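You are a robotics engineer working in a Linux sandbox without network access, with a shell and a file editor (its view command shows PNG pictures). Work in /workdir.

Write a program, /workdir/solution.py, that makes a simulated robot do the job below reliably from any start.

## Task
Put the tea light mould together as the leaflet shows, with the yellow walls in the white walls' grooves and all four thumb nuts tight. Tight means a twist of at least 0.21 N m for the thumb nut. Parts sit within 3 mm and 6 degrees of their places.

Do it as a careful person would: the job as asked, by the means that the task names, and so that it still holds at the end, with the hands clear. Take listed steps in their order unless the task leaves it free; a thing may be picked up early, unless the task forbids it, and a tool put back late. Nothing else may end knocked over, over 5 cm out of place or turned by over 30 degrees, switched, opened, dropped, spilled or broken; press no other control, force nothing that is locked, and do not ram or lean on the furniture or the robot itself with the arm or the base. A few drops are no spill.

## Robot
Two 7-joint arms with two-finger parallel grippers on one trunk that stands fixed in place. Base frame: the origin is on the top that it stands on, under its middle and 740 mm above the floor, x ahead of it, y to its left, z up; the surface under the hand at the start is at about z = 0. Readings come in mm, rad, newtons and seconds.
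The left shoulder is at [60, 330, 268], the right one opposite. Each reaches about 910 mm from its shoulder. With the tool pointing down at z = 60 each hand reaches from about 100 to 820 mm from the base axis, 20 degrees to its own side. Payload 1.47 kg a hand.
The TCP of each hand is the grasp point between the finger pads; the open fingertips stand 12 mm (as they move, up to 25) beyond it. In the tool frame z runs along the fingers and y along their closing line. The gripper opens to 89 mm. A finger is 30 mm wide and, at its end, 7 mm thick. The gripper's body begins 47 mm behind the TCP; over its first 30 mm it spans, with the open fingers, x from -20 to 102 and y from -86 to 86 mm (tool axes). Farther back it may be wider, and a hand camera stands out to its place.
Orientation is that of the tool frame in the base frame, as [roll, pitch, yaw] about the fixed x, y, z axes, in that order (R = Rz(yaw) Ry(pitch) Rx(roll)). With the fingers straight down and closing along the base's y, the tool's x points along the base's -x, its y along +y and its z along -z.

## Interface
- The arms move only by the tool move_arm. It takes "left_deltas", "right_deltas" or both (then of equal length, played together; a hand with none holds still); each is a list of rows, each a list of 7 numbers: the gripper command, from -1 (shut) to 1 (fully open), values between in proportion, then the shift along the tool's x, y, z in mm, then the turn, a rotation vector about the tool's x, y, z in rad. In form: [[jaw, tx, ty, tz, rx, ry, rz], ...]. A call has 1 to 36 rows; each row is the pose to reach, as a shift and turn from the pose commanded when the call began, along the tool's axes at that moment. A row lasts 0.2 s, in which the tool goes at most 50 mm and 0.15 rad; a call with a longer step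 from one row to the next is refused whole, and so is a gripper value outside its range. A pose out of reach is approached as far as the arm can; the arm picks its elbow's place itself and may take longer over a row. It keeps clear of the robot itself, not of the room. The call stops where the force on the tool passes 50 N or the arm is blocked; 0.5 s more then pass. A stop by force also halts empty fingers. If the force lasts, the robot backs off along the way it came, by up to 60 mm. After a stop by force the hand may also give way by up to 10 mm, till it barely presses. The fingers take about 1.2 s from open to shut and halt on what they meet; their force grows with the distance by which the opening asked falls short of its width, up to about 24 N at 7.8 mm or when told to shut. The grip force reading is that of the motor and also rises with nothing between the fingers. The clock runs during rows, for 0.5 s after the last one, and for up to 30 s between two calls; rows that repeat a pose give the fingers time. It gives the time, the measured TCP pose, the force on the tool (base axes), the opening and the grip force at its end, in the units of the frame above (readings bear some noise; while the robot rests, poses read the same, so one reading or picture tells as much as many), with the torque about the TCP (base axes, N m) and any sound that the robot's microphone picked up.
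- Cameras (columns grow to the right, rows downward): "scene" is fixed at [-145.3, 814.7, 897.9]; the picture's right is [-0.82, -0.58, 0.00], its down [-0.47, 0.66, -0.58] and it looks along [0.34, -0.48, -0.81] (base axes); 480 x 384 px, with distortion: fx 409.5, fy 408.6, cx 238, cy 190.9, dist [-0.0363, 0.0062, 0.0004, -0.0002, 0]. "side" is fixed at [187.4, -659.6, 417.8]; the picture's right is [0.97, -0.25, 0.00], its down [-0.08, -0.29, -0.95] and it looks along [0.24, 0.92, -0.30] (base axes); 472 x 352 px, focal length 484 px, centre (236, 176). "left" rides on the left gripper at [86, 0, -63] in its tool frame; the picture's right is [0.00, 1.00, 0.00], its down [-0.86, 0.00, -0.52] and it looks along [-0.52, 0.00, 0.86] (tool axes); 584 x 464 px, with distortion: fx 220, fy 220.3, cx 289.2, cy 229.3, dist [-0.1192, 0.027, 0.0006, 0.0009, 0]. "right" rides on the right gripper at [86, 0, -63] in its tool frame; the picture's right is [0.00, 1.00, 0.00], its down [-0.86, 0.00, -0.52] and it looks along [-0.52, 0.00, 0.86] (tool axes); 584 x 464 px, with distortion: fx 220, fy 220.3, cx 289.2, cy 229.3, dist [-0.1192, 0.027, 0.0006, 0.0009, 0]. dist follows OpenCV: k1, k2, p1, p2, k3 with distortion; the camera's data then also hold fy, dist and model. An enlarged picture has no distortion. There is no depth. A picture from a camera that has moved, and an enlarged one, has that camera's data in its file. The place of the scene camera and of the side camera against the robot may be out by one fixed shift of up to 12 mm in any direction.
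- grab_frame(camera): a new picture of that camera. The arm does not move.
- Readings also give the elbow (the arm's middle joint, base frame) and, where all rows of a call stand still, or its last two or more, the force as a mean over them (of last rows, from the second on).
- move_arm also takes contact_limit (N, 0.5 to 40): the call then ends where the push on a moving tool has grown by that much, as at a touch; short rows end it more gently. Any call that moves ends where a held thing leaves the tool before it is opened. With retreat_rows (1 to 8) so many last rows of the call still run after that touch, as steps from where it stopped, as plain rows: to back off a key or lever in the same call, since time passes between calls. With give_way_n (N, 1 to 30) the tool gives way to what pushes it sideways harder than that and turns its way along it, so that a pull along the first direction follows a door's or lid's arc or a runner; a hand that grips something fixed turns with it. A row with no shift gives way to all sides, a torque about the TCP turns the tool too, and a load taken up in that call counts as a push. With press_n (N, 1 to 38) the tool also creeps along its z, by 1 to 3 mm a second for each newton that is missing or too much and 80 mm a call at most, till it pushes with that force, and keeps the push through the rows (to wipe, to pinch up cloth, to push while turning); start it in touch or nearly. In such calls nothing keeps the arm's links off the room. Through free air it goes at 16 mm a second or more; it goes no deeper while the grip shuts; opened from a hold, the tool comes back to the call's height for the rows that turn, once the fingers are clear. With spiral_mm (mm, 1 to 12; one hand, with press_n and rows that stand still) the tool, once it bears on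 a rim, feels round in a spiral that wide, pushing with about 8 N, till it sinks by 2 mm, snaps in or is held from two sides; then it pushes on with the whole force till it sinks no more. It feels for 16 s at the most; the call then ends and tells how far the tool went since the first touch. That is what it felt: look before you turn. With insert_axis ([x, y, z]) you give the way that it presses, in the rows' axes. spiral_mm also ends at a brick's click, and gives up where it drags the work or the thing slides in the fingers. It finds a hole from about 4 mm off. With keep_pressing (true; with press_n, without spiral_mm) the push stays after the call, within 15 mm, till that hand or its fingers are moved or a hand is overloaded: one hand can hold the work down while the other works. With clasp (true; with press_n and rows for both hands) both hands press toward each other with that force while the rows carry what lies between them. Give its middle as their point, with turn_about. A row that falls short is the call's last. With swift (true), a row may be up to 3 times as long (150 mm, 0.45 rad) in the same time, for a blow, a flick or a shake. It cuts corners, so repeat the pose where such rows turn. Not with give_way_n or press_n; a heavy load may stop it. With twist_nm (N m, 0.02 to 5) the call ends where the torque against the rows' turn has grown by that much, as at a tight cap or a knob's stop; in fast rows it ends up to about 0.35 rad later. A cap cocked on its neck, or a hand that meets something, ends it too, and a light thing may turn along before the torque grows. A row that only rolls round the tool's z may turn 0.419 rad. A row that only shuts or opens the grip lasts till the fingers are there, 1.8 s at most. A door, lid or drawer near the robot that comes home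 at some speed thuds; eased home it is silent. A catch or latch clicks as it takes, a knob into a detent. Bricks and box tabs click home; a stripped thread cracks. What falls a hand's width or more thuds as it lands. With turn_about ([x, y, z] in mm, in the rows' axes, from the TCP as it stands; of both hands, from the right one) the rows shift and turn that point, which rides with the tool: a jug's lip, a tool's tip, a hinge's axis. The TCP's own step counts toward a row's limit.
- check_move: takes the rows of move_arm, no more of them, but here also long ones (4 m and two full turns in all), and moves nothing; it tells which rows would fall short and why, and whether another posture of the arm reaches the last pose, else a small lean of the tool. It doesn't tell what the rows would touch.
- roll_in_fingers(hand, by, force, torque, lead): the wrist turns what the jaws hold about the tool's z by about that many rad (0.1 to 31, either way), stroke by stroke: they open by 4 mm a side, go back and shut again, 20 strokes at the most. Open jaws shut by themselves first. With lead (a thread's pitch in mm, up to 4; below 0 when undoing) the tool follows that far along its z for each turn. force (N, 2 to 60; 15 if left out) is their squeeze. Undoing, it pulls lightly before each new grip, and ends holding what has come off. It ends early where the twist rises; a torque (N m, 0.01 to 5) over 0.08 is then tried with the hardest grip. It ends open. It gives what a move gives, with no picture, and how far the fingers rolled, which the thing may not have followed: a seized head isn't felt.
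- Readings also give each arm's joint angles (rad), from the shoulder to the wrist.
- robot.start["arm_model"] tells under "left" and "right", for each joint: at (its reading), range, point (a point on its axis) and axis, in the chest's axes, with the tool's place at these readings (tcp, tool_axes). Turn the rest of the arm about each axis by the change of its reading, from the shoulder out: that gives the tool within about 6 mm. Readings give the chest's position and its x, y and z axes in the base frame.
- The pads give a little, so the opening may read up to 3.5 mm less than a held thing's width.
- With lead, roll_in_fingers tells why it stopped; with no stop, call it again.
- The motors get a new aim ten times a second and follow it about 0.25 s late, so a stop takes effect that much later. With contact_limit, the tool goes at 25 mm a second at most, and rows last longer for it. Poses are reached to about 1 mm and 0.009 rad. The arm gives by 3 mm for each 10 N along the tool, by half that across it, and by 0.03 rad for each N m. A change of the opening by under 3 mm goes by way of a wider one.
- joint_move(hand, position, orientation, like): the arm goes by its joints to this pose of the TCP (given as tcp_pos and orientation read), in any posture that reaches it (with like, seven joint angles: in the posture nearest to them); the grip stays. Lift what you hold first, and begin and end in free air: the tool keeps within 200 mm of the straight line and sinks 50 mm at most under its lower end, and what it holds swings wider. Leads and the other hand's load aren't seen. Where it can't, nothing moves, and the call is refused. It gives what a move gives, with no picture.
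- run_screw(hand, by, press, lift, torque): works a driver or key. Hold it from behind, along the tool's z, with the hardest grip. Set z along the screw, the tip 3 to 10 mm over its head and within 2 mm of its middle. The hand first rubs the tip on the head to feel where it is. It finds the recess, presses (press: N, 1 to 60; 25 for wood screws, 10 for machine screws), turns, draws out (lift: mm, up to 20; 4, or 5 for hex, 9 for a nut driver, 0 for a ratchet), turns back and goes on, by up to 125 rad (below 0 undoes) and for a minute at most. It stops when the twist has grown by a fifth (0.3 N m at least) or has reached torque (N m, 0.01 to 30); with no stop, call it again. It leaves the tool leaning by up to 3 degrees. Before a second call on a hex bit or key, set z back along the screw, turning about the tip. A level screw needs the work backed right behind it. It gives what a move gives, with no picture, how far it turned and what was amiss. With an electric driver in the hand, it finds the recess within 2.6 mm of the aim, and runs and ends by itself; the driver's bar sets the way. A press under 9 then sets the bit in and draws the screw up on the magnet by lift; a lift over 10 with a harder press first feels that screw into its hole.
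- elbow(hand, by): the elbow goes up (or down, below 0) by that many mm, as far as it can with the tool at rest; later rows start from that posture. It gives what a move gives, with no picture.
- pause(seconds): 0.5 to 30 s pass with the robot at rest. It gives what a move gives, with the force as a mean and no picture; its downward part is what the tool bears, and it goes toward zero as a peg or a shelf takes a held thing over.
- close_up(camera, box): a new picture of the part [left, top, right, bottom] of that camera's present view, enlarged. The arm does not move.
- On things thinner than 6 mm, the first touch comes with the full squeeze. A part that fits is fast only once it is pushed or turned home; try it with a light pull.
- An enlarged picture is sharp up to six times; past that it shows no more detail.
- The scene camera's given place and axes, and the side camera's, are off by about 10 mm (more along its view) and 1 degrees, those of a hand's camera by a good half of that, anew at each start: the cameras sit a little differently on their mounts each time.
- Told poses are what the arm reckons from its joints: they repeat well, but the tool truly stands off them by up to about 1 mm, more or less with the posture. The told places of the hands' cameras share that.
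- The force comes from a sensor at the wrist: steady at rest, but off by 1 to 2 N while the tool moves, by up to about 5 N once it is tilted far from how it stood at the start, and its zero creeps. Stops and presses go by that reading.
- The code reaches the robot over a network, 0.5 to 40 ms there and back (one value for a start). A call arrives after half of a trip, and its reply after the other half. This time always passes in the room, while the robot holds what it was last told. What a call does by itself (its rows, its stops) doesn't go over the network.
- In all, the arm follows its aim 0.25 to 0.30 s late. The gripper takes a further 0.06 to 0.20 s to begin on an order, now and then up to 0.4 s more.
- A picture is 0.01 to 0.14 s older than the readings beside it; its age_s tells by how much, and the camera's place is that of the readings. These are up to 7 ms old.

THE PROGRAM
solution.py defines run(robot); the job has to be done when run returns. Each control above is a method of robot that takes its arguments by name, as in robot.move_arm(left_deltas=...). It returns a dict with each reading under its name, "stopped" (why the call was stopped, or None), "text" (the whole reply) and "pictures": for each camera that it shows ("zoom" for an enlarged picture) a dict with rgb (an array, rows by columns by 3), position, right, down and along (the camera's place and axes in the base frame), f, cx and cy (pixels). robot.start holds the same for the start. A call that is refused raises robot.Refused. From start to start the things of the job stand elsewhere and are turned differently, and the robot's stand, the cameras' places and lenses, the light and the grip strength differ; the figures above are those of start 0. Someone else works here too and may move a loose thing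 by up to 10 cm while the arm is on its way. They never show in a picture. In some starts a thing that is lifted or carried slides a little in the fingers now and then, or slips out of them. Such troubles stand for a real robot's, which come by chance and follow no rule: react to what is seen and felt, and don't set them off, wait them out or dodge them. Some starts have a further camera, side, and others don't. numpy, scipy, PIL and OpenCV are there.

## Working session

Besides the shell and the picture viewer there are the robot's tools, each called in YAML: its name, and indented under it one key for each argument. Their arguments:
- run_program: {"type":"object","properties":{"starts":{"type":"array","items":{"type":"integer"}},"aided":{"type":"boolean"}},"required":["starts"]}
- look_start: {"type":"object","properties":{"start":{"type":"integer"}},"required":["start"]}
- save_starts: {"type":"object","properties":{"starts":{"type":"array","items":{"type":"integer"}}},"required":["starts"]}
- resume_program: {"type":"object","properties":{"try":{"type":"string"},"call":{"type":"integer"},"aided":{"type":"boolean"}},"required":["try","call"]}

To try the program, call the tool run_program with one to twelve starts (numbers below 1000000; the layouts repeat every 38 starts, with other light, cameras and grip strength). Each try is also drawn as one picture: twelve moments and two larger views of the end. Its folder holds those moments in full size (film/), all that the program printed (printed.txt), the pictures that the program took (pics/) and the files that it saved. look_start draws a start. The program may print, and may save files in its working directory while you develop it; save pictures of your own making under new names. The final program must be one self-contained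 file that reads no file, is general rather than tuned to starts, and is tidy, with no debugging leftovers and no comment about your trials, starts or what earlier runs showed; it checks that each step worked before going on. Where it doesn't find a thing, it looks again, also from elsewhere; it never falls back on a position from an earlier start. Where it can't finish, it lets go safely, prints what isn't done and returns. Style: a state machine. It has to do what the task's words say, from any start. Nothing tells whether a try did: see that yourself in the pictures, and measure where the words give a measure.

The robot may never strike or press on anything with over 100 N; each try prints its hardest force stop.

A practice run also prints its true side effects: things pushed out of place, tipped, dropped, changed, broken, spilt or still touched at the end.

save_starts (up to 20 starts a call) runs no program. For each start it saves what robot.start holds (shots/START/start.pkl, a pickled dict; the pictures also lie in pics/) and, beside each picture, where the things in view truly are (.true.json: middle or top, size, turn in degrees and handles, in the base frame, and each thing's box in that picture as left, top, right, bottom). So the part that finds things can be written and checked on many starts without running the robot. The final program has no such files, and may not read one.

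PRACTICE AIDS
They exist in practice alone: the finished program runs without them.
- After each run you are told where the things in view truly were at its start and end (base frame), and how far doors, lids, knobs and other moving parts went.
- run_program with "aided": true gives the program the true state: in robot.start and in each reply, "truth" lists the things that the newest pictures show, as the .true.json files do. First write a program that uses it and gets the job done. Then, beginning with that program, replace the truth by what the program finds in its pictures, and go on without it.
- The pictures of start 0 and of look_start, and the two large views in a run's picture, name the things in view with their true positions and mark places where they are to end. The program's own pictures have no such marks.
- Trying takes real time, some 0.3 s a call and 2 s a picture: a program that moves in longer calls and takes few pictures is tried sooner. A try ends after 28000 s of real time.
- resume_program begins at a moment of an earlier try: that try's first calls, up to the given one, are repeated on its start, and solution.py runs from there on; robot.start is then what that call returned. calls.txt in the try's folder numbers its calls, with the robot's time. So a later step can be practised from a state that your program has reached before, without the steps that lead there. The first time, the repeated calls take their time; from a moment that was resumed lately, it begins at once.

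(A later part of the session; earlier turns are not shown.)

View /workdir/tmp/s243.png

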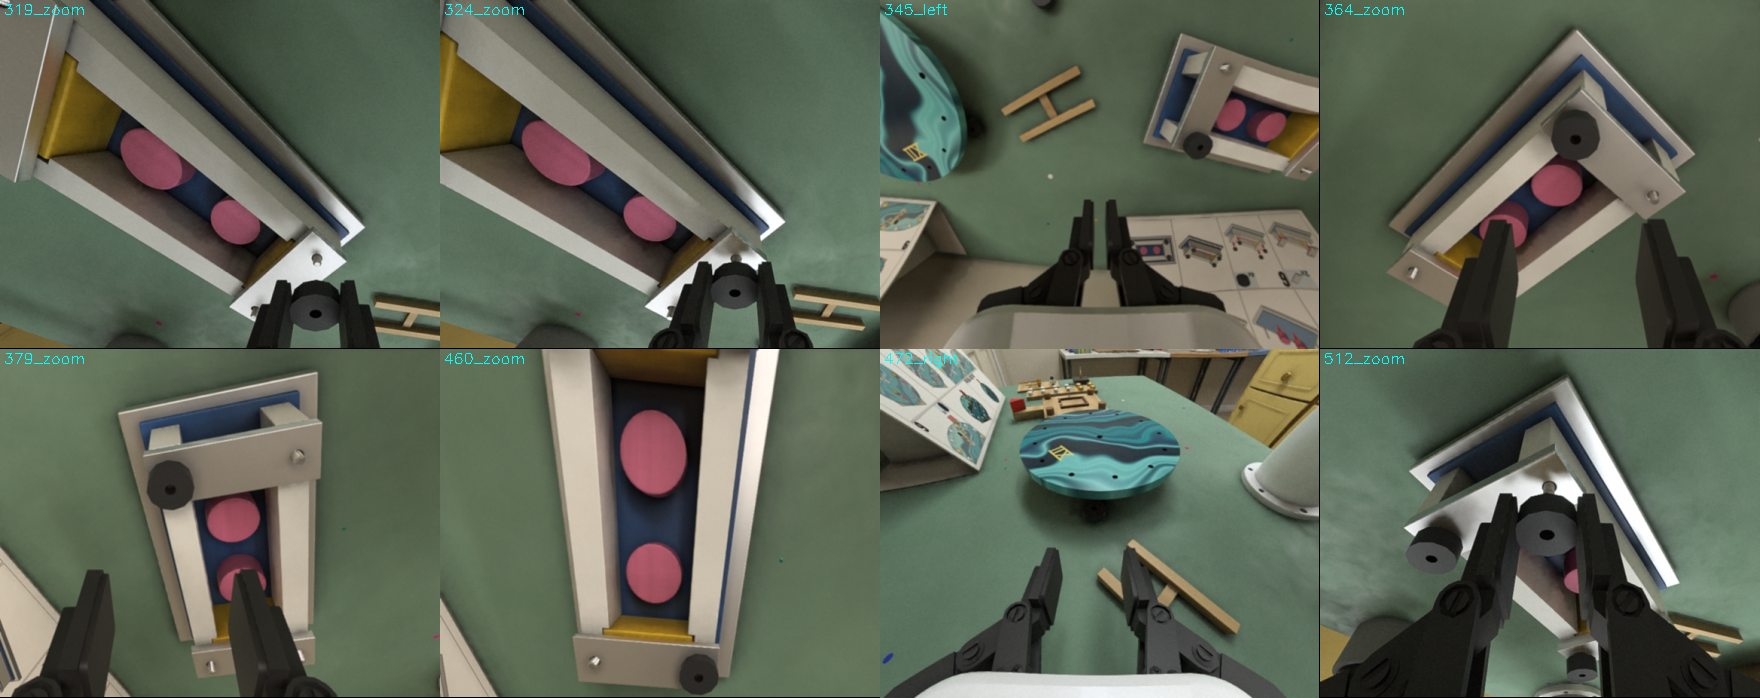

